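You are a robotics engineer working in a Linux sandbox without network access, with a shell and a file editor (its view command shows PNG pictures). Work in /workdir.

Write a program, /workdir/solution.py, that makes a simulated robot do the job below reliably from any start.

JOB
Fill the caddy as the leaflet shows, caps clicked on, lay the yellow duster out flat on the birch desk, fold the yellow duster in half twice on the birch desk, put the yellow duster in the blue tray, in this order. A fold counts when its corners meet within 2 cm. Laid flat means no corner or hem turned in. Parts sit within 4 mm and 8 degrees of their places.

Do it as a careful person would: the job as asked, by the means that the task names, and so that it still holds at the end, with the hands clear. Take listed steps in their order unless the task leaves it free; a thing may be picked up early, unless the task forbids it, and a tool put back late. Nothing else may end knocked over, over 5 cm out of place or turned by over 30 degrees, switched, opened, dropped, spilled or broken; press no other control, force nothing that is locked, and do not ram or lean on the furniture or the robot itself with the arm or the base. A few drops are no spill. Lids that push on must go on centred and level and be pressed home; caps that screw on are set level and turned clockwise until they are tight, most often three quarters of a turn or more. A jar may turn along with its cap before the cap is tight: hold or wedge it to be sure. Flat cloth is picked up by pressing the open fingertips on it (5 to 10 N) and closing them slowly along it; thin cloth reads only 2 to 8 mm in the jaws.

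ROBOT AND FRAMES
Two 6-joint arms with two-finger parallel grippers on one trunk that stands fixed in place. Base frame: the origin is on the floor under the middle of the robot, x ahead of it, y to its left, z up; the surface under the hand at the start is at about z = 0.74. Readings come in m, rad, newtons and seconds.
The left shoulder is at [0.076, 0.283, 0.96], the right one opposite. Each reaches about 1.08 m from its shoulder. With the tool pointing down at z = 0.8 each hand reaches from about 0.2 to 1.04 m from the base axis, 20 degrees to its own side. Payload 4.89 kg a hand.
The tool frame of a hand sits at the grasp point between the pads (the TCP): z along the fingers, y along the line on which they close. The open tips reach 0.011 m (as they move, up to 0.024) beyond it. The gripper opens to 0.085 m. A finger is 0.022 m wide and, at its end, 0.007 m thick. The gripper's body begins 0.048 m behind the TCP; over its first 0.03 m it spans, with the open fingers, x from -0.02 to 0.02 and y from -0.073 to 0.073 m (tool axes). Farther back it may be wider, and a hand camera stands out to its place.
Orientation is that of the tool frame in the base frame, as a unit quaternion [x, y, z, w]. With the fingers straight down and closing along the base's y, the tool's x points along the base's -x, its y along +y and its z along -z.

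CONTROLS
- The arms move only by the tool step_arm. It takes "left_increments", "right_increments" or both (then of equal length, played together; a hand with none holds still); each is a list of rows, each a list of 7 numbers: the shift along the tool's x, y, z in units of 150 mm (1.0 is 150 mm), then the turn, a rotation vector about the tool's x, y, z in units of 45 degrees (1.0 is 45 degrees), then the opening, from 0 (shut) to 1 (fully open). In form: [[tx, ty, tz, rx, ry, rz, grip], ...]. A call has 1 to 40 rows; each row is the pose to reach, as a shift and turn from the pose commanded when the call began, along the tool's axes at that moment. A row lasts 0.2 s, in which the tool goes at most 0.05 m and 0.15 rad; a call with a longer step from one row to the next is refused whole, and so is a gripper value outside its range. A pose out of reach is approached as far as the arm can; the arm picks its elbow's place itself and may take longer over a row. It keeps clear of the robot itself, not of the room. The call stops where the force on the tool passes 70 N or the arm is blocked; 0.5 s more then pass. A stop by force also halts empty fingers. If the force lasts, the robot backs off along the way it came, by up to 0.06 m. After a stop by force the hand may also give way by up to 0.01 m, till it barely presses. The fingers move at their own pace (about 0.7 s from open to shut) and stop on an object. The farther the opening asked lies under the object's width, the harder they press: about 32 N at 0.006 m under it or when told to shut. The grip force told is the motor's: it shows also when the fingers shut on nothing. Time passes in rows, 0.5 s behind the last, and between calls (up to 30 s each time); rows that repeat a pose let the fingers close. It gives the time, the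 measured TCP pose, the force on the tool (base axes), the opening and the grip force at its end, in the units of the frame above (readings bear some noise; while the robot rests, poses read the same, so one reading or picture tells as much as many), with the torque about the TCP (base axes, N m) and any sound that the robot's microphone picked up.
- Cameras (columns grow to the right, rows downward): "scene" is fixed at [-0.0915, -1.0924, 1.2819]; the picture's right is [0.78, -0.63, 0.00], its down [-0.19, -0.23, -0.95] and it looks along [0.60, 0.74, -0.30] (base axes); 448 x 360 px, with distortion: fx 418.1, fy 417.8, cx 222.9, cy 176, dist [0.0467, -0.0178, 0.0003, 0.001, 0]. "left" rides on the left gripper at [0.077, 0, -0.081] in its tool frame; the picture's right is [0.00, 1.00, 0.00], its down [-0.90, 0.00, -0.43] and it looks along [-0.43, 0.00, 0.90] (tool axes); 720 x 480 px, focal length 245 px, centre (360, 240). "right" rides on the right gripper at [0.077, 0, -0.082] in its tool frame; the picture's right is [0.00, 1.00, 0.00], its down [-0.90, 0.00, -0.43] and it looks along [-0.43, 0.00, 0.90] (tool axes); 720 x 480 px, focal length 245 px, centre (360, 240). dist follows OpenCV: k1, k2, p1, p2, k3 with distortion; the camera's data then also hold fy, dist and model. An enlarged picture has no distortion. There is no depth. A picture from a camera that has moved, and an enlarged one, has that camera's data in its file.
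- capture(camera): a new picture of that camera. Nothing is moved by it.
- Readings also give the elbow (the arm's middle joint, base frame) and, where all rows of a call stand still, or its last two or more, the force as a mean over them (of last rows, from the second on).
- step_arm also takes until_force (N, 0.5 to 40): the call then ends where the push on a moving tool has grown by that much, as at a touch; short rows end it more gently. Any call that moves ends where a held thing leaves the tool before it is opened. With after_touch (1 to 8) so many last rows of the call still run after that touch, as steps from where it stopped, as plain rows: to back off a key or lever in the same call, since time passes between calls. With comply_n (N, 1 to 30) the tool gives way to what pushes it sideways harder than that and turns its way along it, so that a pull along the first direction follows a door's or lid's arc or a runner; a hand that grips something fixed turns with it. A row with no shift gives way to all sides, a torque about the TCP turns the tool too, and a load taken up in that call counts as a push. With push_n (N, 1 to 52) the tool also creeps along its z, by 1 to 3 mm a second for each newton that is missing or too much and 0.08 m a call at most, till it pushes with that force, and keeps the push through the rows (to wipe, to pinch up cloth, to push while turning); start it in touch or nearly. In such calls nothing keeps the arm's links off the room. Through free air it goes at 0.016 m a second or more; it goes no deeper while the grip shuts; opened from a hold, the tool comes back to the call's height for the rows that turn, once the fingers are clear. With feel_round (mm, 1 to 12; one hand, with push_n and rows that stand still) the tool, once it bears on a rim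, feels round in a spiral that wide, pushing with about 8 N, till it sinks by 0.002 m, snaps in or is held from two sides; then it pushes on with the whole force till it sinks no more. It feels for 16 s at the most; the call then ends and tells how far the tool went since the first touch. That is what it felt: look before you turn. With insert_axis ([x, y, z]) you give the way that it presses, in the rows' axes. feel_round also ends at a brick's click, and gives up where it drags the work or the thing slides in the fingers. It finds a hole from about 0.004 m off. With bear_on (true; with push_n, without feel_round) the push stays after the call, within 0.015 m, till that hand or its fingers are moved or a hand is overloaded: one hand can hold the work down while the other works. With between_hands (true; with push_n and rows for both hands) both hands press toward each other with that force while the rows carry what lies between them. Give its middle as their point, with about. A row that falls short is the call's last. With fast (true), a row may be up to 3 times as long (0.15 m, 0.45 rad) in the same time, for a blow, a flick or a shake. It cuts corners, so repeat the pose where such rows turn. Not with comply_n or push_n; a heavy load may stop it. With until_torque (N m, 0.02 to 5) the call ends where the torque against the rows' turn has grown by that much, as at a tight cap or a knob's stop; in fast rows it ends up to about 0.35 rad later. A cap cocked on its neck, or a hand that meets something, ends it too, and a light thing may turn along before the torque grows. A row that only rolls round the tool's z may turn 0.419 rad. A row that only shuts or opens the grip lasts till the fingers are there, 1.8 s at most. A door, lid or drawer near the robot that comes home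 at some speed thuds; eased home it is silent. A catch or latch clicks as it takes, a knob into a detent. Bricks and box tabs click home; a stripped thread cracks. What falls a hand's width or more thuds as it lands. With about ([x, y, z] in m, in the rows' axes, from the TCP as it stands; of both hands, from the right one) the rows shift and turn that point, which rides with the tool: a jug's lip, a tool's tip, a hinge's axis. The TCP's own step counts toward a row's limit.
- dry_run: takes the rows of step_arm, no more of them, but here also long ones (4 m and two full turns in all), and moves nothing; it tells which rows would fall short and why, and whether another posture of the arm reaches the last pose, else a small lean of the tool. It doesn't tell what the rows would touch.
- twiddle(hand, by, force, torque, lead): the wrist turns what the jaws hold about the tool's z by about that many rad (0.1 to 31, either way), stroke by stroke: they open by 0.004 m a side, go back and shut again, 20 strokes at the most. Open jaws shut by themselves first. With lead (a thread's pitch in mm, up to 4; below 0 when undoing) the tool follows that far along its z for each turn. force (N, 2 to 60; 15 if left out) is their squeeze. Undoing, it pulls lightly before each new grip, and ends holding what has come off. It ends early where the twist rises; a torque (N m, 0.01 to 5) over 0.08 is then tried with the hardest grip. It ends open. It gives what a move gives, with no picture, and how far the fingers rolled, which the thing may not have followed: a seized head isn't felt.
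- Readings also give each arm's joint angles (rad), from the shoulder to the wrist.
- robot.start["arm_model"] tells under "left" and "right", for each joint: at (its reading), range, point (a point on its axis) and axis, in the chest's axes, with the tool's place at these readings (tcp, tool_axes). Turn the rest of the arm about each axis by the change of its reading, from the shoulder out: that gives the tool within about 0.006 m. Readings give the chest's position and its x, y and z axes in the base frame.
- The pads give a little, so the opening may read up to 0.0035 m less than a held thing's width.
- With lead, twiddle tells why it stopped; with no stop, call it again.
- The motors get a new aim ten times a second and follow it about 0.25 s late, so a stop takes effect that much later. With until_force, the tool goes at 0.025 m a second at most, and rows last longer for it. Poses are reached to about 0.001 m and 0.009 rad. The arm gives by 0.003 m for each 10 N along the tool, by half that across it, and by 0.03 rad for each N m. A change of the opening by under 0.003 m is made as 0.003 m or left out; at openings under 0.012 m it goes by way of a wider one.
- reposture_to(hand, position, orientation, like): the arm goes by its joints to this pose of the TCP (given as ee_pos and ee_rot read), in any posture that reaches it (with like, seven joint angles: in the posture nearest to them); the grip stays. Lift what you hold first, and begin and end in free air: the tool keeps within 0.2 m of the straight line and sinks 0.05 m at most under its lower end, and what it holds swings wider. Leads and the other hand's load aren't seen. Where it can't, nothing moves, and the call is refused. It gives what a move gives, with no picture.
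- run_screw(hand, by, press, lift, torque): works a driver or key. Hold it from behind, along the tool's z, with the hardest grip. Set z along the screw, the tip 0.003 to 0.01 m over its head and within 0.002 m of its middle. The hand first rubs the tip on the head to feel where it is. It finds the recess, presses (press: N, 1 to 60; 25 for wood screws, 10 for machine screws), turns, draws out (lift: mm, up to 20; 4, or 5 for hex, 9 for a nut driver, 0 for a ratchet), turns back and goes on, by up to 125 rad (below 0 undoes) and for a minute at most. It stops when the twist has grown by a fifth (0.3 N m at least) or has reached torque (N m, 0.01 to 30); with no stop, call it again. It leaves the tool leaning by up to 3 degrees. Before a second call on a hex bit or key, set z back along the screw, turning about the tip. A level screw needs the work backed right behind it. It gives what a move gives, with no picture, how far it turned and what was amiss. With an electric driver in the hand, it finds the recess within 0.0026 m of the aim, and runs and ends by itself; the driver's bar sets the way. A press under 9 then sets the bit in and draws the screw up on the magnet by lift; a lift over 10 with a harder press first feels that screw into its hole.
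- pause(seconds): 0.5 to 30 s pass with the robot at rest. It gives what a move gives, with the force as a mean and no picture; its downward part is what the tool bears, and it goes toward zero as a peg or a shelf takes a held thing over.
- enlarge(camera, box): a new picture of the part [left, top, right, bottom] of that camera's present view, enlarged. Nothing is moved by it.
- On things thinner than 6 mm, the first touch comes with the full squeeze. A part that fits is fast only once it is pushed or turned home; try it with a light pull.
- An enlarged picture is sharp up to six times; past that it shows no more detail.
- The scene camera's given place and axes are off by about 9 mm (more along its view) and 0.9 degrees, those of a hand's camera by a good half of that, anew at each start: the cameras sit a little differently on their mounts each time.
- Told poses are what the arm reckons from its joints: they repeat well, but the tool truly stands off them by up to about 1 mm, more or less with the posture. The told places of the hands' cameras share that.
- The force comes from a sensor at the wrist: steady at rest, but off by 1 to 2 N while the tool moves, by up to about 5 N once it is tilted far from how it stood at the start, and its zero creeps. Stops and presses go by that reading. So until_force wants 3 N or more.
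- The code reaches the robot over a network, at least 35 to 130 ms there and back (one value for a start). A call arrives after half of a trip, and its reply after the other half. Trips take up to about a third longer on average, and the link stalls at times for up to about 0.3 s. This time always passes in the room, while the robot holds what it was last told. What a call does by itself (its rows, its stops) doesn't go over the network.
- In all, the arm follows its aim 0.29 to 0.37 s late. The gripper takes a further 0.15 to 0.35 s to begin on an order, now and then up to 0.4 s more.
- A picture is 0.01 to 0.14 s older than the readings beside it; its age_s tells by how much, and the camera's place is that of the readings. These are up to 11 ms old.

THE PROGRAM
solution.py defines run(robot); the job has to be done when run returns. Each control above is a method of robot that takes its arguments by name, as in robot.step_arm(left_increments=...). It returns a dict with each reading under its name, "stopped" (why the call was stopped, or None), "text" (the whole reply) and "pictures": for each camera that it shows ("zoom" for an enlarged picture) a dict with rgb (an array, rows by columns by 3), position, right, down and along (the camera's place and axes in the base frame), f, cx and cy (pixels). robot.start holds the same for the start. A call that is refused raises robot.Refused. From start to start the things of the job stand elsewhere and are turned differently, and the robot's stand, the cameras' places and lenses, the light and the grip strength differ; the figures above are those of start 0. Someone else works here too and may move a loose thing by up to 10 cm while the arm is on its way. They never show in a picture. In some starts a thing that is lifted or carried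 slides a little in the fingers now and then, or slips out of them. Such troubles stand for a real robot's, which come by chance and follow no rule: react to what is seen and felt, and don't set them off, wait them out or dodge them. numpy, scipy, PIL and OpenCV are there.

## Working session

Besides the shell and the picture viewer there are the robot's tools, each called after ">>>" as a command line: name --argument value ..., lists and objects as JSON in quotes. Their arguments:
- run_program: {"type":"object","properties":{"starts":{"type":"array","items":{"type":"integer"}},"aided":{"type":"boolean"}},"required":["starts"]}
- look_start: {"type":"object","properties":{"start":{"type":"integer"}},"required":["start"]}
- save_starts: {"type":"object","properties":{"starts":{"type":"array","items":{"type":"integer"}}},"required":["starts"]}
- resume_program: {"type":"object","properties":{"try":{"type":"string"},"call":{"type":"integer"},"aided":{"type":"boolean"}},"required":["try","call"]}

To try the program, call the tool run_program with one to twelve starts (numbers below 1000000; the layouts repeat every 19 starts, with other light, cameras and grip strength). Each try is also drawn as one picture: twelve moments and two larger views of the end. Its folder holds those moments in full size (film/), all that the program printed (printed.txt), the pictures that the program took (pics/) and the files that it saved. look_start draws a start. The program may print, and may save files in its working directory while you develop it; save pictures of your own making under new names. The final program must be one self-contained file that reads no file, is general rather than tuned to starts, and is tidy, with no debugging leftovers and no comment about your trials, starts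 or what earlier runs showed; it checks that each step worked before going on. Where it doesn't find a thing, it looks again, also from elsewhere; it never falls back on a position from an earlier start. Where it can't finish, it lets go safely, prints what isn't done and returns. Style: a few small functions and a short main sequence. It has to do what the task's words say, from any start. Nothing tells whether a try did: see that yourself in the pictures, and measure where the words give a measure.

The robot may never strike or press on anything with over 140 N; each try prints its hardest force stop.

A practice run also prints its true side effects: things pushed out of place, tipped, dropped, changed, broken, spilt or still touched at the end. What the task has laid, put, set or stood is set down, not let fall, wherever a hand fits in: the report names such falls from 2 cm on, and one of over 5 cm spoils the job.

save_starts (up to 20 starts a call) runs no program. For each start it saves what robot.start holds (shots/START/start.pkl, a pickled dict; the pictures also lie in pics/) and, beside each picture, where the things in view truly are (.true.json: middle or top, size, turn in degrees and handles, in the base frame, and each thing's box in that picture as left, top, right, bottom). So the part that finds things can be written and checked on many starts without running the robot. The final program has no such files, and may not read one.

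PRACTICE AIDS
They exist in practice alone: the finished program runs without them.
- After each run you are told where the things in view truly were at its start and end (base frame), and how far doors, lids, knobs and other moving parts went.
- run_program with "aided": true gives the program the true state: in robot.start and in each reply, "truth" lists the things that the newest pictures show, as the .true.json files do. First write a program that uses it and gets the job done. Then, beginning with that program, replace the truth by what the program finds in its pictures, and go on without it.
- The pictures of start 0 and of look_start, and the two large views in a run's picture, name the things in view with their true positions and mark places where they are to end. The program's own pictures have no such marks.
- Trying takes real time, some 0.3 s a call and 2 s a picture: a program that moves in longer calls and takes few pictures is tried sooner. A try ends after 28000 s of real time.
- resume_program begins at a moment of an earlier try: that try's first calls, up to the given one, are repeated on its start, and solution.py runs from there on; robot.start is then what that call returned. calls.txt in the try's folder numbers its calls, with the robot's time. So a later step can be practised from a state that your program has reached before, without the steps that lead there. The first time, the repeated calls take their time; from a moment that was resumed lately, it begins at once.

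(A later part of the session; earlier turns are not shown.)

```bash
cd /workdir; cat src/c_models.py src/d_arms.py
```

```text
# ---------------------------------------------------------------- the things, and finding them

class Solid:
    """A round part. Its profile lists (height, radius, colour above) in mm from the foot up."""

    def __init__(self, name, key, profile):
        self.name, self.key = name, key
        self.heights, self.radii = np.array([ring[:2] for ring in profile]).T / 1000
        self.paints = [ring[2] for ring in profile]
        self.length = self.heights[-1]
        corners = np.vstack([(0, 0), np.c_[self.heights, self.radii], (self.length, 0)])
        patches = []
        for paint, low, high in zip([self.paints[0], *self.paints[:-1], self.paints[-2]], corners, corners[1:]):
            count = int(norm(high - low) / 0.007) + 1
            for height, radius in low + np.outer((np.arange(count) + 0.5) / count, high - low):
                turns = np.linspace(0, 2 * np.pi, int(radius * 700) + 3, endpoint=False) + height * 99
                rise, flare = (high - low) * radius * 2 * np.pi / count / len(turns)
                patches += [(towards(a) * radius + UP * height, towards(a) * rise - UP * flare, paint) for a in turns]
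        self.spots, self.facings, self.spot_paints = map(np.array, zip(*patches))

    def skin(self, feet, axes, grown=0.0):
        """For each place: points all over the surface, their outward area vectors and their colours."""
        side = unit(np.cross(axes, [0.9, 0.43, 0.07]))
        frames = np.stack([side, np.cross(axes, side), axes], 1)
        return feet[:, None] + (self.spots + unit(self.facings) * grown) @ frames, self.facings @ frames, self.spot_paints

    def radius(self, height):
        return np.interp(height, self.heights, self.radii, left=-1, right=-1)


@dataclass
class Part:
    solid: Solid
    foot: np.ndarray
    axis: np.ndarray

    @property
    def tilt(self):
        return np.arccos(np.clip(self.axis[2], -1, 1))

    @property
    def middle(self):
        return self.at(self.solid.length / 2)

    def at(self, height):
        return self.foot + np.multiply.outer(height, self.axis)

    def nudged(self, change):
        """Shifted by change[:3] and turned about its middle by the rotation vector change[3:]."""
        axis = Rotation.from_rotvec(change[3:]).apply(self.axis)
        return Part(self.solid, self.middle + change[:3] - axis * self.solid.length / 2, axis)

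    def hull(self, grown=0.0):
        return self.solid.skin(self.foot[None], self.axis[None], grown)[0][0]

    def holds(self, points):
        height = (points - self.foot) @ self.axis
        return norm(points - self.at(height)) < self.solid.radius(height) - 0.0003

    def distance(self, points):
        height = (points - self.foot) @ self.axis
        levels = np.linspace(0, self.solid.length, 24)
        beside = np.maximum(norm(points - self.at(height))[:, None] - self.solid.radius(levels), 0)
        return np.hypot(beside, height[:, None] - levels).min(1)

    def outline(self, eye):
        """Points on its rims and flanks with their directions, in 3D."""
        solid, rise = self.solid, (eye - self.foot) @ self.axis
        front = unit(eye - self.at(rise))
        side, away = np.cross(self.axis, front), norm(eye - self.at(rise))
        spokes = lambda turn: np.outer(np.cos(turn), front) + np.outer(np.sin(turn), side)
        slopes = np.r_[1e3, np.diff(solid.radii) / np.diff(solid.heights), -1e3]
        grazing = lambda level, slope: (solid.radius(level) + slope * (rise - level)) / max(away, 1e-6)
        points, directions = [], []
        for k, (height, radius) in enumerate(zip(solid.heights, solid.radii)):
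            turn = np.linspace(0, 2 * np.pi, int(radius * 2000) + 4, endpoint=False)
            if solid.paints[k] == solid.paints[k - 1]:
                turn = turn[(np.cos(turn) > grazing(height, slopes[k])) != (np.cos(turn) > grazing(height, slopes[k + 1]))]
            points.append(self.at(height) + radius * spokes(turn))
            directions.append(spokes(turn + np.pi / 2))
            levels = np.arange(solid.heights[k - 1] + 0.001, height - 0.0005, 0.002)
            levels = levels[abs(grazing(levels, slopes[k])) < 1]
            for sign in (-1, 1):
                out = spokes(sign * np.arccos(grazing(levels, slopes[k])))
                points.append(self.at(levels) + solid.radius(levels)[:, None] * out)
                directions.append(self.axis + slopes[k] * out)
        return np.vstack(points), np.vstack(directions)


MISTER = Solid("mister bottle", "blue", [
    (0, 18, "white"), (36, 18.2, "blue"), (66, 18.2, "white"), (72, 18, "white"), (80, 11, "white"), (80.1, 10.5, "white"),
    (94, 10.5, "white"), (94.1, 6, "white"), (106, 6, None)])
TUBE = Solid("swab tube", "green", [
    (0, 13, "white"), (31, 13.2, "green"), (57, 13.2, "white"), (61, 13, "white"), (61.1, 12, "white"), (68, 12, "white"),
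    (68.1, 8.5, None), (81, 7.5, None)])
BRUSH = Solid("brush", "brown", [
    (0, 6.8, None), (24, 6.8, "brown"), (68, 6.8, None), (81, 6.8, "dark"), (103, 9, "dark"), (112, 7, None)])
BLOWER = Solid("air blower", "red", [
    (0, 15, "dark"), (28, 15, "red"), (38, 21, "red"), (55, 23.5, "red"), (72, 19.5, "red"), (86, 8, "dark"), (86.1, 6, "dark"),
    (118, 2, None)])
BLUE_CAP = Solid("mister cap", "blue", [(0, 13, "blue"), (28, 13, None)])
GREEN_CAP = Solid("tube cap", "green", [(0, 14.5, "green"), (22, 14.5, None)])
SOLIDS = MISTER, TUBE, BRUSH, BLOWER, BLUE_CAP, GREEN_CAP

CADDY_HALF, CADDY_TOP = np.array([0.098, 0.0298]), DESK + 0.034
ON_DESK = (0.02, 0.02, 0, 0, 0, 0.2)
HOLES = {MISTER: (-0.066, 0.020), TUBE: (-0.014, 0.015), BRUSH: (0.026, 0.00825), BLOWER: (0.070, 0.017)}


@dataclass
class Caddy:
    middle: np.ndarray
    yaw: float

    def at(self, along, across=0.0):
        return self.middle + np.multiply.outer(along, towards(self.yaw)) + np.multiply.outer(across, towards(self.yaw + np.pi / 2))

    def nudged(self, change):
        return Caddy(self.middle + change[:3], self.yaw + change[5])

    def hull(self, grown=0.0):
        top = self.at((CADDY_HALF[0] + grown) * np.array([1, 1, -1, -1]), (CADDY_HALF[1] + grown) * np.array([1, -1, 1, -1]))
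        return np.vstack([top, top - UP * (CADDY_TOP - DESK)])

    def beyond(self, points):
        """How far the points lie beyond its ends, its sides and its top."""
        offset = (points - self.middle) @ np.array([towards(self.yaw), towards(self.yaw + np.pi / 2), UP]).T
        return np.concatenate([abs(offset[..., :2]) - CADDY_HALF, offset[..., 2:]], -1)

    def holds(self, points):
        return (self.beyond(points) < (0, 0, -0.0005)).all(-1)

    def distance(self, points):
        return norm(np.maximum(self.beyond(points), 0))

    def outline(self, eye):
        long, short, turn = np.linspace(-0.95, 0.95, 30), np.linspace(-0.85, 0.85, 12), np.linspace(0, 6.02, 24)
        lines = [lambda t, s=s: self.at((long + t) * CADDY_HALF[0], s * CADDY_HALF[1]) for s in (-1, 1)]
        lines += [lambda t, s=s: self.at(s * CADDY_HALF[0], (short + t) * CADDY_HALF[1]) for s in (-1, 1)]
        lines += [lambda t, x=x, r=r: self.at(x + r * np.cos(turn + t), r * np.sin(turn + t)) for x, r in HOLES.values()]
        points, further = (np.vstack([line(t) for line in lines]) for t in (0, 0.01))
        return points, unit(further - points)


def sighted(thing, view, others, reach):
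    """The thing's unhidden outline points, each with the edge found for it in the view."""
    points, directions = thing.outline(view.eye)
    rays = points[:, None] + unit(view.eye - points)[:, None] * np.geomspace(0.001, 0.12, 32)[:, None]
    pixels = view.project(points)
    clear = ~np.any([o.holds(rays).any(1) for o in (thing, *others)], axis=0)
    clear &= ((pixels > 0) & (pixels < view.rgb.shape[1::-1])).all(1)
    if not clear.any():
        return None
    points, pixels = points[clear], pixels[clear]
    normals = unit(view.project(points + directions[clear] * 1e-4) - pixels) @ [[0, 1], [-1, 0]]
    span = max(reach * view.f / ((points.mean(0) - view.eye) @ view.axes[2]), 2.5)
    found, clarity = view.edges(pixels, normals, span)
    return view, points, found, normals * 4 / span, clarity


def refine(thing, views, others=(), slack=(0.01,) * 3 + (0.2,) * 3, reaches=(4, 4, 3, 2, 1.5, 1)):
    """Fit the thing's outline to the edges in the views. Gives it with the share of the outline that was met."""
    slack, so_far = np.array(slack), np.zeros(6)
    for reach in np.array(reaches) / 1000:
        sights = [s for view in views if (s := sighted(thing, view, others, reach))]
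        if not sights:
            return thing, 0.0
        pivot = thing.middle

        def misfit(step):
            shift, turn = (step * slack)[:3], Rotation.from_rotvec((step * slack)[3:])
            gaps = [((view.project(pivot + shift + turn.apply(points - pivot)) - found) * normals).sum(1) * clarity
                    for view, points, found, normals, clarity in sights]
            return np.concatenate(gaps + [so_far + step])

        step = least_squares(misfit, np.zeros(6), loss="cauchy", max_nfev=8).x
        clarity = np.concatenate([sight[4] for sight in sights])
        met = clarity * (abs(misfit(step)[:-6]) < 1.5 * clarity)
        thing, so_far = thing.nudged(step * slack), so_far + step
    return thing, met.mean()


def climb(score, guesses, spread):
    """The best of the guesses after some rounds of keeping the good ones and scattering about them."""
    for shrink in (1, 1, 0.7, 0.5, 0.35, 0.2):
        best = guesses[np.argsort(-score(guesses))[:25]]
        guesses = np.vstack([best, np.repeat(best, 24, 0) + RANDOM.normal(size=(600, len(spread))) * spread * shrink])
    scores = score(guesses)
    return guesses[scores.argmax()], scores.max()


def coloured_spots(views, colour, low, high):
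    """Places within the left hand's reach that pixels of this colour may lie at."""
    spots = []
    for view in views:
        pixels = np.argwhere(view.mask(colour)[::2, ::2] == 1)[:, ::-1] * 2.0
        spots.append(view.on_plane(pixels, RANDOM.uniform(low, high, len(pixels))))
    spots = np.vstack(spots)
    spots = spots[(spots[:, 0] > 0.35) & (spots[:, 0] < 0.93) & (spots[:, 1] > 0.05) & (spots[:, 1] < 0.8)]
    return RANDOM.choice(spots, 2500) if len(spots) else None


def find_caddy(view, slack, others=()):
    """Search a view for the caddy. Its holes tell its ends apart."""
    inner = np.array([(x, y) for x in np.linspace(-0.094, 0.094, 12) for y in (-0.026, 0, 0.026)])
    outer = np.array([(x, y) for x in np.linspace(-0.09, 0.09, 8) for y in (-0.036, 0.036)] + [(-0.104, 0), (0.104, 0)] * 3)

    def score(guesses):
        cos, sin = np.cos(guesses[:, 2:]), np.sin(guesses[:, 2:])
        grid = lambda p: np.dstack([guesses[:, :1] + cos * p[:, 0] - sin * p[:, 1], guesses[:, 1:2] + sin * p[:, 0] + cos * p[:, 1],
                                    np.full((len(guesses), len(p)), CADDY_TOP)])
        return ((view.shows("dark", grid(inner)) - view.shows("birch", grid(inner))).mean(1)
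                + view.shows("birch", grid(outer)).mean(1))

    spots = coloured_spots([view], "dark", CADDY_TOP, CADDY_TOP)
    if spots is None:
        return None
    guess, _ = climb(score, np.c_[spots[:, :2], RANDOM.uniform(0, np.pi, len(spots))], np.array([0.006, 0.006, 0.08]))
    fits = [refine(Caddy(np.r_[guess[:2], CADDY_TOP], yaw), [view], others, slack, (12, 10, 8, 6, 4, 3, 2, 1.2))
            for yaw in (guess[2], guess[2] - np.pi)]
    log('caddy', [round(f[1], 2) for f in fits])  # dev
    caddy, met = max(fits, key=lambda fit: fit[1])
    return caddy if met > 0.6 else None


def calibrate(views):
    """Find the camera's mount error from several views of the caddy. Gives the caddy, or None if they disagree."""
    found = [(view, caddy) for view in views if (caddy := find_caddy(view, (0.02, 0.02, 0.02, 0, 0, 0.2)))]
    if len(found) < 3:
        return None
    seen, first = [(view, view.project(caddy.hull()[:4])) for view, caddy in found], found[0][1]

    def misfit(guess):
        View.mount, points = guess[:6], Caddy(np.r_[guess[6:8], CADDY_TOP], guess[8]).hull()[:4]
        gaps = [(view.project(points) - pixels).ravel() / view.f / 0.001 for view, pixels in seen]
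        return np.concatenate(gaps + [guess[:6] / (0.005, 0.005, 0.008, 0.008, 0.008, 0.008)])

    guess = least_squares(misfit, np.r_[View.mount, first.middle[:2], first.yaw], loss="soft_l1", x_scale=0.01).x
    log('calibrate', len(found), np.round(guess * 1e3, 1), np.round(np.percentile(abs(misfit(guess)), [50, 90, 100]), 2))  # dev
    if np.percentile(abs(misfit(guess)), 90) > 3:
        View.mount = np.zeros(6)
        return None
    return Caddy(np.r_[guess[6:8], CADDY_TOP], guess[8])


def likeness(solid, feet, axes, views):
    """For each place, from -1 to 1: how far the solid's seen surface has the right colours, and its surroundings others."""
    points, facings, paints = solid.skin(feet, axes)
    total, seen = 0, 0
    for view in views:
        areas = np.maximum(facings @ unit(view.eye - feet)[..., None], 0)[..., 0]
        side = unit(np.cross(axes, view.eye - feet))[:, None]
        for paint in sorted({*paints} - {None}):
            here = paints == paint
            area, levels = areas[:, here] * (2 if paint == solid.key else 1), np.unique(solid.spots[here, 2].round(2))
            spine, reach = feet[:, None] + axes[:, None] * levels[:, None], side * (solid.radii.max() + 0.005)
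            spill = np.mean([view.shows(paint, spine + k * reach) for k in (-1, 1)], axis=(0, 2))
            total += (area * (2 * view.shows(paint, points[:, here]) - 1 - spill[:, None])).sum(1)
            seen += area.sum(1)
    return total / seen


def find_part(solid, views, others):
    """Search the views for a part that rests on the desk or the board in any attitude, and fit it."""
    key = solid.paints.index(solid.key)
    key_level = solid.heights[key:key + 2].mean()

    def placed(guesses):
        axes = Rotation.from_rotvec(np.c_[guesses[:, 2:], np.zeros(len(guesses))]).apply(UP)
        depth = (solid.radii * norm(axes[:, :2])[:, None] - (solid.heights - key_level) * axes[:, 2:]).max(1)
        return np.c_[guesses[:, :2], DESK + 0.003 + depth] - axes * key_level, axes

    spots = coloured_spots(views, solid.key, DESK + 0.01, DESK + 0.01 + key_level)
    if spots is None:
        return None
    fits = []
    for most in (0.0, 0.5, 1.7):
        guesses = np.c_[spots[:, :2], RANDOM.uniform(-most, most, (len(spots), 2))]
        spread = np.array([0.004, 0.004, 0.1 * most, 0.1 * most])
        guess, rating = climb(lambda g: likeness(solid, *placed(g), views), guesses, spread)
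        (foot,), (axis,) = placed(guess[None])
        part, met = refine(Part(solid, foot, axis), views, others)
        fits.append((met + likeness(solid, part.foot[None], part.axis[None], views)[0], part, met, rating))
    rating, part = max(fits, key=lambda fit: fit[0])[:2]
    log('find', solid.name, [(round(f[0], 2), round(f[2], 2), round(f[3], 2), round(np.degrees(f[1].tilt))) for f in fits])  # dev
    return part if rating > 0.6 else None


# ---------------------------------------------------------------- the arms

JAW = 0.085
X, Y, Z, YAW, GAP = 0, 1, 2, 5, 6
SIDES = {"left": 1, "right": -1}
FINGERS_DOWN = Rotation.from_quat([0, 1, 0, 0])


def pose(place, yaw=0.0, gap=JAW, lean=(0.0, 0.0)):
    """A hand's place, lean (a level rotation vector), yaw and opening. At yaw 0 the camera is on the robot's side."""
    return np.r_[place[:3], lean[:2], yaw, gap].astype(float)


def but(old, shift=(0, 0, 0), z=None, gap=None):
    new = old + np.r_[shift, np.zeros(4)]
    new[Z], new[GAP] = new[Z] if z is None else z, new[GAP] if gap is None else gap
    return new


def attitude(hand_pose):
    return Rotation.from_rotvec(np.r_[hand_pose[3:5], 0]) * Rotation.from_rotvec(UP * hand_pose[YAW]) * FINGERS_DOWN


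def pose_of(place, turn, gap):
    down = turn.apply(UP)
    lean = unit(np.cross(-UP, down)) * np.arccos(np.clip(-down[2], -1, 1))
    return pose(place, (Rotation.from_rotvec(-lean) * turn * FINGERS_DOWN.inv()).as_rotvec()[2], gap, lean)


def reaches(hand, hand_pose):
    """Whether the wrist stays within the arm's length and the last joint within its range."""
    wrist = hand_pose[:3] - 0.242 * attitude(hand_pose).apply(UP) - (0.06, 0.42 * SIDES[hand], 0.96)
    out = np.sqrt(max(norm(wrist[:2]) ** 2 - 0.127 ** 2, 0))
    swing = heading(wrist) + SIDES[hand] * np.arctan2(0.127, out)
    return np.hypot(out, wrist[2] + 0.1) < 0.9 and np.hypot(out - 0.1, wrist[2] + 0.1) < 0.795 and abs(hand_pose[YAW] - swing) < 2.95


def hand_shape(gap):
    """Balls (x, y, z and radius, in the tool's frame) that cover the fingers, the gripper's body and its camera."""
    tip, inner = 0.024 - 0.013 * (gap / JAW) ** 2, gap / 2
    finger = [(x, inner + 0.004, z, 0.004) for x in (-0.007, 0, 0.007) for z in np.arange(tip - 0.004, -0.016, -0.006)]
    finger += [(x, inner + 0.01, tip - 0.042, 0.01) for x in (-0.005, 0.005)] + [(0, inner + 0.016, tip - 0.06, 0.017)]
    finger += [(0, y, -0.068, 0.02) for y in (0.012, 0.032, 0.053)]
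    body = [(0, 0, z, 0.045) for z in (-0.122, -0.16, -0.2, -0.25)] + [(0.05, 0, -0.11, 0.025), (0.083, 0, -0.097, 0.03)]
    return np.vstack([finger, np.multiply(finger, (1, -1, 1, 1)), body])


def clearance(hand_pose, things):
    """The least distance from the hand to the things."""
    balls = hand_shape(hand_pose[GAP])
    centres = hand_pose[:3] + attitude(hand_pose).apply(balls[:, :3])
    return min([(thing.distance(centres) - balls[:, 3]).min() for thing in things], default=1.0)


class Arms:
    """Moves the hands along poses given in the base frame."""

    def __init__(self, robot):
        self.robot, self.now = robot, robot.start
        if 'left_ee_pos' not in self.now: self.now = robot.pause(seconds=0.5)  # dev
        self.aim = {hand: self.read(hand) for hand in SIDES}

    def read(self, hand):
        return pose_of(self.now[hand + "_ee_pos"], Rotation.from_quat(self.now[hand + "_ee_rot"]), self.now[hand + "_opening"])

    def force(self, hand):
        return np.array(self.now[hand + "_contact_force"])

    def paths(self, ways, step):
        """The ways of the hands, cut into steps that a row allows."""
        ways = {hand: np.vstack([self.aim[hand], way]) for hand, way in ways.items()}
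        legs = np.array([np.diff(way, axis=0) for way in ways.values()])
        counts = np.maximum(norm(legs[..., :3]) / step, (norm(legs[..., 3:5]) + abs(legs[..., YAW])) / 0.145).max(0).astype(int) + 1
        marks = np.concatenate([k + np.arange(1, count + 1) / count for k, count in enumerate(counts)])
        return {hand: np.c_[np.transpose([np.interp(marks, np.arange(len(way)), column) for column in way.T[:GAP]]),
                            way[np.ceil(marks - 1e-9).astype(int), GAP]] for hand, way in ways.items()}

    def rows(self, paths):
        rows = {}
        for hand, path in paths.items():
            start, back = self.aim[hand][:3], attitude(self.aim[hand]).inv()
            rows[hand + "_increments"] = [np.r_[back.apply(p[:3] - start) / 0.15, (back * attitude(p)).as_rotvec() / (np.pi / 4),
                                                np.clip(p[GAP] / JAW, 0, 1)].tolist() for p in path]
        return rows

    def move(self, step=0.045, **options):
        """Follow the poses listed for `left` and `right`. False where the move was stopped or fell short."""
        paths = self.paths({hand: options.pop(hand) for hand in SIDES if hand in options}, step)
        while left_over := min(map(len, paths.values())):
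            turned = np.max([norm(p[:, 3:5] - self.aim[h][3:5]) + abs(p[:, YAW] - self.aim[h][YAW]) for h, p in paths.items()], axis=0)
            count = min(40, left_over, np.r_[turned > 2.9, True].argmax())
            self.now = self.robot.step_arm(**self.rows({hand: path[:count] for hand, path in paths.items()}), **options)
            arrived = not self.now["stopped"]
            for hand, path in paths.items():
                wanted, reached = path[count - 1], self.read(hand)
                off = norm(wanted[:3] - reached[:3]) > 0.008 or (attitude(wanted).inv() * attitude(reached)).magnitude() > 0.06
                note(self, hand, count, wanted, reached)  # dev
                self.aim[hand] = but(reached, gap=wanted[GAP]) if off or self.now["stopped"] or "push_n" in options else wanted
                arrived = arrived and ("push_n" in options or not off)
            if not arrived:
                return False
            paths = {hand: path[count:] for hand, path in paths.items()}
        return True

    def look(self, box=None):
        reply = self.robot.enlarge(camera="left", box=[int(v) for v in box]) if box else self.robot.capture(camera="left")
        TRUTH[:] = reply.get('truth', TRUTH)  # dev
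        return View(reply["pictures"]["zoom" if box else "left"])

    def look_at(self, point, size):
        """An enlarged picture that shows `size` metres round the point."""
        x, y, z = attitude(self.aim["left"]).inv().apply(point - self.aim["left"][:3]) - (0.077, 0, -0.081)
        depth = max(0.9 * z - 0.43 * x, 0.05)
        half = np.clip(245 * size / 2 / depth, 40, 240) * np.array([1.5, 1])
        middle = np.clip((360, 240) + 245 * np.array([y, -0.9 * x - 0.43 * z]) / depth, half, (720, 480) - half)
        return self.look([*(middle - half), *(middle + half)])
```

```bash
cd /workdir; cat src/e_survey.py src/g_cloth.py; cat tools/build.sh; cat src/x2.py 2>/dev/null || cat x2.py
```

```text
# ---------------------------------------------------------------- filling the caddy

WIDE = [150, 0, 570, 280]


def park(arms, y=-0.4):
    arms.move(right=[but(arms.aim["right"], z=max(arms.aim["right"][Z], 0.85)), pose((0.5, y, 1.05))])


def circle(arms, middle, turn=0.0):
    """Three views from high up, of the desk round `middle`."""
    views = []
    for yaw in (1.4 + turn, turn, turn - 1.4):
        place = np.r_[middle[:2], 1.11] - 0.05 * towards(yaw)
        arms.move(left=[but(arms.aim["left"], z=max(arms.aim["left"][Z], 0.95)), pose(place, yaw)])
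        views.append(arms.look(WIDE))
    return views


def meet_caddy(arms):
    """Learn the desk's colour, find the caddy and, on it, how the camera sits on the hand."""
    for middle in ((0.62, 0.35), (0.62, 0.15), (0.6, 0.55), (0.66, 0.35)):
        arms.move(left=[pose((*middle, 1.12))])
        view = arms.look([120, 0, 600, 320])
        desk = view.colours_at(np.c_[RANDOM.uniform((0.47, 0.0), (0.85, 0.55), (3000, 2)), np.full(3000, DESK)])
        View.birch = np.median(desk[(desk[:, 0] > 1.05 * desk[:, 2]) & (desk[:, 2] > 0.5 * desk[:, 1])], axis=0)
        caddy = find_caddy(view, (0.02, 0.02, 0.02, 0, 0, 0.2))
        if caddy:
            views = []
            for z, yaw in ((1.04, 1.3), (0.92, 1.6), (0.92, 0.0), (0.92, -1.6), (1.04, -1.3)):
                arms.move(left=[pose((*caddy.middle[:2], z), yaw)] * 2)
                views.append(arms.look_at(caddy.middle, 0.21))
            if caddy := calibrate(views):
                return caddy
    raise Trouble("the caddy wasn't found")


def survey(arms, caddy, middle):
    views = circle(arms, middle)
    for view in views:
        view.explain(caddy.hull(0.008), ("dark", "brown"))
    parts = {}
    for solid in (BLOWER, MISTER, TUBE, BRUSH, BLUE_CAP, GREEN_CAP):
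        if part := find_part(solid, views, [caddy, *parts.values()]):
            parts[solid] = part
            for view in views:
                view.explain(part.hull(0.002), {*solid.paints, "dark"} - {None})
    return parts


# ---------------------------------------------------------------- the duster

SIDE = 0.35
PINCH = 0.04
INSET = 0.033
TOUCH = DESK + 0.026


@dataclass
class Tip:
    """A point of the duster's outline that juts out, and the straight edges that leave it."""
    place: np.ndarray
    inward: np.ndarray
    angle: float
    edges: list
    corner: float = 0.0


@dataclass
class Grip:
    place: np.ndarray
    inward: np.ndarray


@dataclass
class Lane:
    """The clear strip of desk on which the duster is worked, and the things that stand beside it."""
    middle: np.ndarray
    half: float
    things: list

    def admits(self, hand, hand_pose):
        return (abs(hand_pose[Y] - self.middle[Y]) < self.half - 0.02 and hand_pose[X] > 0.46
                and reaches(hand, but(hand_pose, z=0.84)) and clearance(hand_pose, self.things) > 0.005)


def outline_of(view, colour, z):
    """The outline of the largest patch of this colour, anticlockwise, with a point every 2 mm."""
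    mask = cv2.morphologyEx(view.mask(colour).astype(np.uint8), cv2.MORPH_CLOSE, np.ones((5, 5)))
    contours = cv2.findContours(mask, cv2.RETR_EXTERNAL, cv2.CHAIN_APPROX_NONE)[0]
    if not contours:
        return None
    points = view.on_plane(max(contours, key=cv2.contourArea)[:, 0] + 0.5, z)
    points = ndimage.gaussian_filter1d(points, 1.0, axis=0, mode="wrap")[::1 if area(points) > 0 else -1]
    closed = np.vstack([points, points[:1]])
    along = np.r_[0, np.cumsum(norm(np.diff(closed, axis=0)))]
    return np.transpose([np.interp(np.arange(0, along[-1], 0.002), along, column) for column in closed.T])


def area(outline):
    return cv2.contourArea(outline[:, :2].astype(np.float32), True)


def straight_run(points):
    """How far the points go on nearly straight from the first: the index of the last of them."""
    for count in range(6, len(points) // 2):
        chord = points[count] - points[0]
        if abs(np.cross(unit(chord), points[:count] - points[0])[:, 2]).max() > 0.003 + 0.03 * norm(chord):
            break
    return int(((points[:count] - points[0]) @ unit(points[count * 2 // 3] - points[0])).argmax())


def tips_of(outline):
    ahead, behind = (unit(np.roll(outline, k, 0) - outline) for k in (-14, 14))
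    angles = np.arctan2(np.cross(ahead, behind)[:, 2], (ahead * behind).sum(1)) % (2 * np.pi)
    tips = []
    for k in np.flatnonzero((angles == ndimage.minimum_filter1d(angles, 21, mode="wrap")) & (angles < 2.6)):
        ways = np.roll(outline, -k, 0), np.roll(outline, -k - 1, 0)[::-1]
        edges = [way[:straight_run(way) + 1] for way in ways]
        first, second = (unit(edge[min(len(edge) - 1, 25)] - edge[min(len(edge) - 2, 3)]) for edge in edges)
        angle = np.arccos(first @ second)
        corner = np.exp(-((angle - np.pi / 2) / 0.2) ** 2) * min(1, min(map(len, edges)) / 30)
        tips.append(Tip(outline[k], unit(ahead[k] + behind[k]), angle, edges, corner))
    return tips


def pairs_of(tips):
    """Pairs of grips, the most promising first: the two ends of a hem, a corner and its hem, a corner and any tip."""
    pairs = []
    for tip in tips:
        first = Grip(tip.place + INSET * tip.inward, tip.inward)
        for edge, sense in zip(tip.edges, (1, -1)):
            end = min(tips, key=lambda other: norm(other.place - edge[-1]))
            if norm(end.place - edge[-1]) < 0.025:
                edge = edge[:norm(edge - end.place).argmin() + 1]
            length, along = norm(edge[-1] - edge[0]), unit(edge[-1] - edge[max(0, len(edge) - 30)])
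            across = sense * np.cross(UP, along)
            if abs(length - SIDE) < 0.025 and end.angle < 2.0:
                inward = unit(unit(across - along) + end.inward)
                pairs.append((2 * tip.corner + end.corner + 0.5, "hem", first, Grip(edge[-1] + INSET * inward, inward)))
            elif 0.17 < length < SIDE:
                pairs.append((2 * tip.corner + length, "part", first, Grip(edge[-1] - 0.015 * along + 0.028 * across, across)))
        for other in tips:
            if 0.2 < norm(other.place - tip.place) < 0.42:
                diagonal = unit(other.place - tip.place) @ tip.inward > 0.985
                pairs.append((1.5 * tip.corner - 0.4 - 0.5 * diagonal, "any", first, Grip(other.place + INSET * other.inward, other.inward)))
    return sorted(pairs, key=lambda pair: -pair[0])


def slant(poses):
    """The angle from the y axis to the line between the two hands."""
    return wrap(heading(poses["left"] - poses["right"]) - np.pi / 2)


def swung(poses, middle, z, yaw, width=None, lean=0.0):
    """The two hands moved as one, so that the line between them has this middle, height and slant."""
    half = (width or norm((poses["left"] - poses["right"])[:2])) / 2 * towards(yaw + np.pi / 2)
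    return {hand: pose(np.r_[middle[:2], z] + SIDES[hand] * half, p[YAW] + yaw - slant(poses), p[GAP], (0, -lean))
            for hand, p in poses.items()}


def apart(poses):
    """The gap between the two hands and their cameras, seen from above."""
    left, right = ([p[:3], p[:3] + 0.065 * attitude(p).apply([1, 0, 0])] for p in poses.values())
    return min(norm((a - b)[:2]) for a in left for b in right) - 0.125


def under_forearm(hand, place, other):
    """Whether a hand at `other` would stand in the way of the arm that reaches to `place`."""
    forward, offset = unit((place - (0.06, 0.42 * SIDES[hand], 0)) * (1, 1, 0)), other - place
    return offset @ forward < 0.08 and -SIDES[hand] * np.cross(forward, offset)[2] < 0.11 + 0.05 * (offset @ forward < -0.05)


def hands_for(lane, first, second, end_slant):
    """Poses of the two hands at two grips, from which they can swing to `end_slant`, and their grips; None if there are none."""
    options = []
    for grips in ((first, second), (second, first)):
        turn, choices = wrap(heading(grips[0].place - grips[1].place) - np.pi / 2), []
        for hand, grip, other in zip(SIDES, grips, grips[::-1]):
            yaws = (heading(grip.inward) + np.pi / 2) % np.pi + np.pi * np.arange(-2, 2)
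            choices.append([p for y in yaws if lane.admits(hand, p := pose((*grip.place[:2], TOUCH + 0.003), y, PINCH))
                            and abs(y + end_slant - turn + SIDES[hand] * 0.45) < 2.65 and not under_forearm(hand, grip.place, other.place)])
        for left in choices[0]:
            for right in choices[1]:
                poses = {"left": left, "right": right}
                if abs(turn) < 1.75 and apart(poses) > 0:
                    worth = min(apart(poses), 0.06) - 0.1 * abs(turn) - 0.003 * (abs(left[YAW]) + abs(right[YAW]))
                    options.append((worth, poses, dict(zip(SIDES, grips))))
    return max(options, key=lambda option: option[0])[1:] if options else None


def together(arms, steps, **options):
    return arms.move(**{hand: [step[hand] for step in steps] for hand in steps[0]}, **options)


def pinch(arms, poses, shifts, least=0.0011, push=8):
    """Press the open fingertips on the cloth and close them slowly, each hand shifting by its shift. True if all hold."""
    together(arms, [{hand: but(p, z=0.89) for hand, p in poses.items()}])
    for attempt in range(3):
        if not together(arms, [{h: but(p, z=0.8) for h, p in poses.items()}, poses]):
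            return False
        start = {hand: arms.aim[hand] for hand in poses}
        together(arms, [{h: but(p, shifts[h] * p[GAP] / 2 * part, gap=p[GAP] * (1 - part)) for h, p in start.items()}
                        for part in (0, 0, *np.linspace(0, 1, 9), 1)], push_n=push)
        together(arms, [{hand: but(arms.aim[hand], 0.006 * UP) for hand in poses}])
        log('PINCH', attempt, [(h[0], arms.now[h + '_opening'], arms.now[h + '_grasp_force']) for h in poses])  # dev
        poses = {h: but(p, 0.006 * shifts[h], gap=p[GAP] + 0.008) for h, p in poses.items() if arms.now[h + "_opening"] < least}
        if not poses:
            return True
    return False


def let_go(arms, hands, sweeps=None, gap=PINCH):
    """Open just over the cloth, stroke the pinched pleat out along the sweep, and rise."""
    here = {hand: arms.aim[hand] for hand in hands}
    sweeps = sweeps or {hand: np.zeros(3) for hand in hands}
    together(arms, [{h: but(p, sweeps[h] * part, gap=gap * min(1, 3.4 * part)) for h, p in here.items()}
                    for part in (0.1, 0.2, 0.3, 0.5, 0.75, 1)] + [{h: but(p, sweeps[h], z=0.89, gap=gap) for h, p in here.items()}])


def look_down(arms, middle):
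    together(arms, [{hand: but(arms.aim[hand], z=max(arms.aim[hand][Z], 0.89)) for hand in SIDES},
                    {"left": pose((middle[X] - 0.02, middle[Y], 1.14)), "right": pose((0.5, middle[Y] - 0.4, 1.0), gap=PINCH)}])
    return arms.look([135, 0, 585, 300])


def find_lane(arms, things):
    """The widest clear strip of desk that both hands reach."""
    look_down(arms, (0.64, 0.05))
    across = np.arange(-0.35, 0.45, 0.004)
    grid = np.stack(np.meshgrid(across, np.arange(0.47, 0.82, 0.004), [DESK], indexing="ij"), -1)[:, :, 0, [1, 0, 2]]
    blocked = ndimage.binary_opening(arms.look().shows("clutter", grid) == 1, np.ones((3, 3))).any(1)
    room = ndimage.distance_transform_edt(np.r_[False, ~blocked[1:-1], False]) * 0.004
    best = np.argmax(np.where(abs(across - 0.05) < 0.2, room, 0))
    log('lane', round(across[best], 3), room[best])  # dev
    return Lane(np.array([0.65, across[best], DESK]), room[best], things)


def trail_out(arms, lane, outline):
    """Lift the duster by one tip and trail it over the desk, so that its lowest corner comes to lie alone."""
    tips = sorted(tips_of(outline), key=lambda tip: 0.2 * tip.angle - tip.corner - 0.3 * RANDOM.random())
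    grips = [Grip(tip.place + INSET * tip.inward, tip.inward) for tip in tips] + [Grip(outline.mean(0), towards(0))]
    for hand in SIDES:
        for grip in grips:
            for yaw in heading(grip.inward) % np.pi + np.array([-0.5, 0.5, -1.5]) * np.pi:
                if lane.admits(hand, start := pose((*grip.place[:2], TOUCH + 0.004), yaw, PINCH)):
                    if hand == "right":
                        arms.move(left=[pose((0.5, 0.5, 1.1))])
                    if pinch(arms, {hand: start}, {hand: grip.inward}):
                        way = (0.34, -0.11, 1.16), (0.34, -0.11, 1.05), (0.65, -0.1, 0.81), (0.8, 0.12, TOUCH + 0.012)
                        arms.move(**{hand: [but(arms.aim[hand], z=0.92)] + [
                            pose((x, lane.middle[Y] + SIDES[hand] * y, z), 0.0, 0.0) for x, y, z in way]})
                    let_go(arms, [hand])
                    return towards(0.9 * SIDES[hand])
    raise Trouble("the duster lies where no hand can take it")


def spread(arms, lane, poses, grips, kind, side):
    """Lift the duster by two grips, let it hang free and draw it out over the desk. Gives the way it was drawn."""
    if not pinch(arms, poses, {hand: grip.inward for hand, grip in grips.items()}):
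        return let_go(arms, SIDES)
    held = dict(arms.aim)
    centre, turn = (held["left"] + held["right"])[:2] / 2, slant(held)
    homeward = kind == "hem" and sum(grip.inward for grip in grips.values()) @ towards(turn) > 0
    top = np.array([0.84 if homeward else 0.35, lane.middle[Y] - 0.05 * side])
    together(arms, [swung(held, centre, 0.82, turn)] + [
        swung(held, centre + (top - centre) * part, 0.84 + 0.29 * min(1, 1.4 * part), turn * (1 - part), lean=0.75 * part * homeward)
        for part in (0.25, 0.5, 0.75, 1, 1, 1)])
    width = norm(arms.aim["left"][:2] - arms.aim["right"][:2])
    if kind == "any":
        together(arms, [swung(held, top, 1.13, 0, min(0.44, width + 0.12))], step=0.004, until_force=3)
        width = norm(arms.aim["left"][:2] - arms.aim["right"][:2]) - 0.006
    log('HANG', kind, homeward, round(width, 3), [(arms.now[h + '_opening'], arms.now[h + '_grasp_force'], arms.now[h + '_contact_force']) for h in SIDES], true('yellow duster') and true('yellow duster')['own_corners'])  # dev
    yaw = side * max(0.3, np.arccos(min(1, 0.29 / width)))
    drawn = towards(yaw + np.pi * homeward)
    end = lane.middle + (np.sign(drawn[X]) * (SIDE / 2 - 0.022 - abs(np.sin(yaw)) * width / 3), 0, 0)
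    together(arms, [swung(held, top, 1.09, 0, width, 0.75 * homeward), swung(held, end - 0.1 * drawn, 0.82, yaw, width),
                    swung(held, end, TOUCH + 0.005, yaw, width)])
    let_go(arms, SIDES, {hand: 0.03 * unit(SIDES[hand] * towards(yaw + np.pi / 2) * abs(grip.inward @ towards(turn + np.pi / 2))
                                           + drawn * abs(grip.inward @ towards(turn))) for hand, grip in grips.items()})
    return drawn


def corners_of(outline):
    """The corners of a four-sided outline, where the lines of its sides cross, and how far the outline stays from each."""
    rough = cv2.boxPoints(cv2.minAreaRect(outline[:, :2].astype(np.float32)))
    marks = np.sort([norm(outline[:, :2] - corner).argmin() for corner in rough])
    lines = []
    for start, end in zip(marks, np.r_[marks[1:], marks[0] + len(outline)]):
        side = outline[np.linspace(start, end, 41)[3:-3].astype(int) % len(outline), :2]
        normal = np.linalg.svd(side - side.mean(0))[2][1]
        lines.append(np.r_[normal, -normal @ side.mean(0)])
    crossings = np.cross(np.roll(lines, 1, 0), lines)
    corners = np.c_[crossings[:, :2] / (crossings[:, 2:] + 1e-9), np.full(4, outline[0, Z])]
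    return corners, norm(outline[:, None] - corners).min(0)


def is_sheet(outline, length, width, slack):
    """Whether the outline is that of a rectangle of this size with its corners out."""
    corners, missing = corners_of(outline)
    sides = norm(corners - np.roll(corners, 1, 0))
    sides = np.roll(sides, -sides.argmax())
    log('sheet', r3(sides), r3(missing), round(area(outline) / length / width, 3), r3(corners[:, :2]))  # dev
    return (abs(sides - (length, width) * 2).max() < slack and missing.max() < slack
            and abs(area(outline) / (length * width) - 1) < slack / width)


def see_cloth(arms, lane):
    for shift in ((0, 0, 0), (-0.1, 0.2, 0), (-0.1, -0.2, 0)):
        view = look_down(arms, lane.middle + shift)
        outline = outline_of(view, "yellow", DESK + 0.003)
        d = true('yellow duster'); SEEN[0] += 1; snap(view, f'look{SEEN[0]}'); log('LOOK', SEEN[0], 'call', CALLS[0], 't', arms.now['t'], d and (d['lies_open'], d['top_z'], d['own_corners']))  # dev
        if outline is not None:
            return outline
    raise Trouble("the duster wasn't found")


def lay_flat(arms, lane):
    """Spread the duster again and again till it lies open. Gives its outline."""
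    drawn = None
    for attempt in range(9):
        outline = see_cloth(arms, lane)
        if is_sheet(outline, SIDE, SIDE, 0.014):
            return outline
        tips, plan = tips_of(outline), None
        log('  tips', [(r3(t.place[:2]), round(np.degrees(t.angle)), round(t.corner, 2)) for t in tips])  # dev
        if drawn is not None and tips:
            min(tips, key=lambda tip: tip.place @ drawn).corner += 0.4
            for worth, kind, first, second in pairs_of(tips):
                side = 0 if kind == "hem" else np.sign((first.place - second.place)[Y])
                if worth > 0.3 and (plan := hands_for(lane, first, second, 0.4 * side)):
                    log('  pair', round(worth, 2), kind, r3(first.place[:2]), r3(second.place[:2]))  # dev
                    break
        drawn = spread(arms, lane, *plan, kind, side) if plan else trail_out(arms, lane, outline)
    raise Trouble("the duster didn't come to lie flat")


def fold(arms, lane, corners, k, end_slant, least):
    """Pinch the middles of sides k and k + 2, lift the duster so that its halves hang together, and draw it down."""
    middles, sides = (corners + np.roll(corners, 1, 0)) / 2, corners - np.roll(corners, 1, 0)
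    crease = unit(middles[k + 2] - middles[k])
    grips = [Grip(middles[j] + sense * 0.013 * crease, unit(sides[j])) for j, sense in ((k, 1), (k + 2, -1))]
    if not (plan := hands_for(lane, *grips, end_slant)):
        return
    if pinch(arms, plan[0], {hand: np.zeros(3) for hand in SIDES}, least):
        held, drawn = dict(arms.aim), towards(end_slant)
        centre, width = (held["left"] + held["right"])[:3] / 2, norm((held["left"] - held["right"])[:2]) - 0.004
        end, start = lane.middle + 0.08 * drawn, lane.middle - (0.17 if end_slant else 0.29) * drawn
        together(arms, [swung(held, centre + (start - centre) * part, 0.97, slant(held) + (end_slant - slant(held)) * part, width)
                        for part in (0, 0.25, 0.5, 0.75, 1, 1, 1)], step=0.03)
        log('HANG', [(arms.now[h + '_opening'], arms.now[h + '_grasp_force'], arms.now[h + '_contact_force']) for h in SIDES], true('yellow duster') and true('yellow duster')['own_corners'])  # dev
        way = [(start, 0.935), (start + 0.07 * drawn, 0.91)] if end_slant else [(start, 0.88), (end - 0.2 * drawn, 0.86)]
        together(arms, [swung(held, place, z, end_slant, width) for place, z in way + [(end - 0.05 * drawn, 0.8), (end, TOUCH + 0.008)]], step=0.03)
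        log('LAID', true('yellow duster') and true('yellow duster')['own_corners'])  # dev
    let_go(arms, SIDES, gap=0.02)


def see_tray(arms, lane):
    """The tray's middle, and the direction of its axis that is nearest to straight ahead."""
    together(arms, [{"left": pose((0.6, lane.middle[Y] - 0.12, 1.14)), "right": pose((0.3, -0.65, 1.05), gap=PINCH)}])
    outline = outline_of(arms.look([0, 0, 450, 300]), "blue", DESK + 0.02)
    middle, size, angle = cv2.minAreaRect(outline[:, :2].astype(np.float32))
    log('TRAY', r3(middle), r3(size), angle, true('blue tray'))  # dev
    return np.r_[middle, DESK], towards(wrap(4 * np.radians(angle)) / 4)


def stow(arms, lane, corners):
    """Pinch the folded duster by its last crease and draw it over the rim into the tray."""
    tray, drawn = see_tray(arms, lane)
    middles = (corners + np.roll(corners, 1, 0)) / 2
    crease = max(middles, key=lambda middle: middle[X])
    inward = unit(corners.mean(0) - crease)
    arms.move(left=[pose((0.5, 0.5, 1.1))])
    start = pose((*(crease + 0.003 * inward)[:2], TOUCH + 0.006), wrap(heading(-inward)) + np.pi / 2, 0.034, 0.08 * np.cross(inward, UP))
    if pinch(arms, {"right": start}, {"right": inward}, 0.0025, 6):
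        yaw = heading(drawn) + np.pi / 2
        way = (-0.17, 0.95), (-0.17, 0.95), (-0.17, 0.915), (-0.09, 0.9), (0.03, 0.81), (0.08, TOUCH + 0.014)
        arms.move(right=[but(arms.aim["right"], 0.06 * inward, z=0.86), but(arms.aim["right"], 0.08 * inward, z=0.95)]
                  + [pose((*(tray + along * drawn)[:2], z), yaw, 0.0) for along, z in way[:2]], step=0.03)
        log('HANG', arms.now['right_opening'], true('yellow duster') and true('yellow duster')['own_corners'])  # dev
        arms.move(right=[pose((*(tray + along * drawn)[:2], z), yaw, 0.0) for along, z in way[2:]], step=0.025)
    let_go(arms, ["right"], gap=0.03)


#!/bin/bash
# usage: build.sh main.py
cd /workdir/src; cat a_head.py dev.py b_view.py c_models.py d_arms.py e_survey.py $(ls f_*.py g_*.py h_*.py 2>/dev/null) $1 > ../solution.py; python3 -m py_compile ../solution.py; python3 -m pyflakes ../solution.py 2>/dev/null
def run(robot):
    arms = Arms(Counted(robot)); park(arms)
    caddy = meet_caddy(arms); log('BIRCH', View.birch)
    lane = find_lane(arms, [caddy]); pickle.dump((View.mount, View.birch, lane.middle, lane.half), open('calib.pkl', 'wb'))
    outline = lay_flat(arms, lane); gaps('flat')
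    c = corners_of(outline)[0]; fold(arms, lane, c, int(abs(c[1] - c[0])[X] > abs(c[0] - c[3])[X]), -1.35, 0.0011)
    outline = see_cloth(arms, lane); log(is_sheet(outline, SIDE, SIDE / 2, 0.014)); gaps('one')
    c = corners_of(outline)[0]; fold(arms, lane, c, int(abs(c[1] - c[0])[X] > abs(c[0] - c[3])[X]), 0, 0.0011)
    outline = see_cloth(arms, lane); log(is_sheet(outline, SIDE / 2, SIDE / 2, 0.014)); gaps('two')
    stow(arms, lane, corners_of(outline)[0])
    see_tray(arms, lane); gaps('tray'); v = arms.look([0, 0, 450, 300]); SEEN[0] += 1; snap(v, f'look{SEEN[0]}')
    log(is_sheet(outline_of(v, 'yellow', DESK + 0.008), SIDE / 2, SIDE / 2, 0.014))
```

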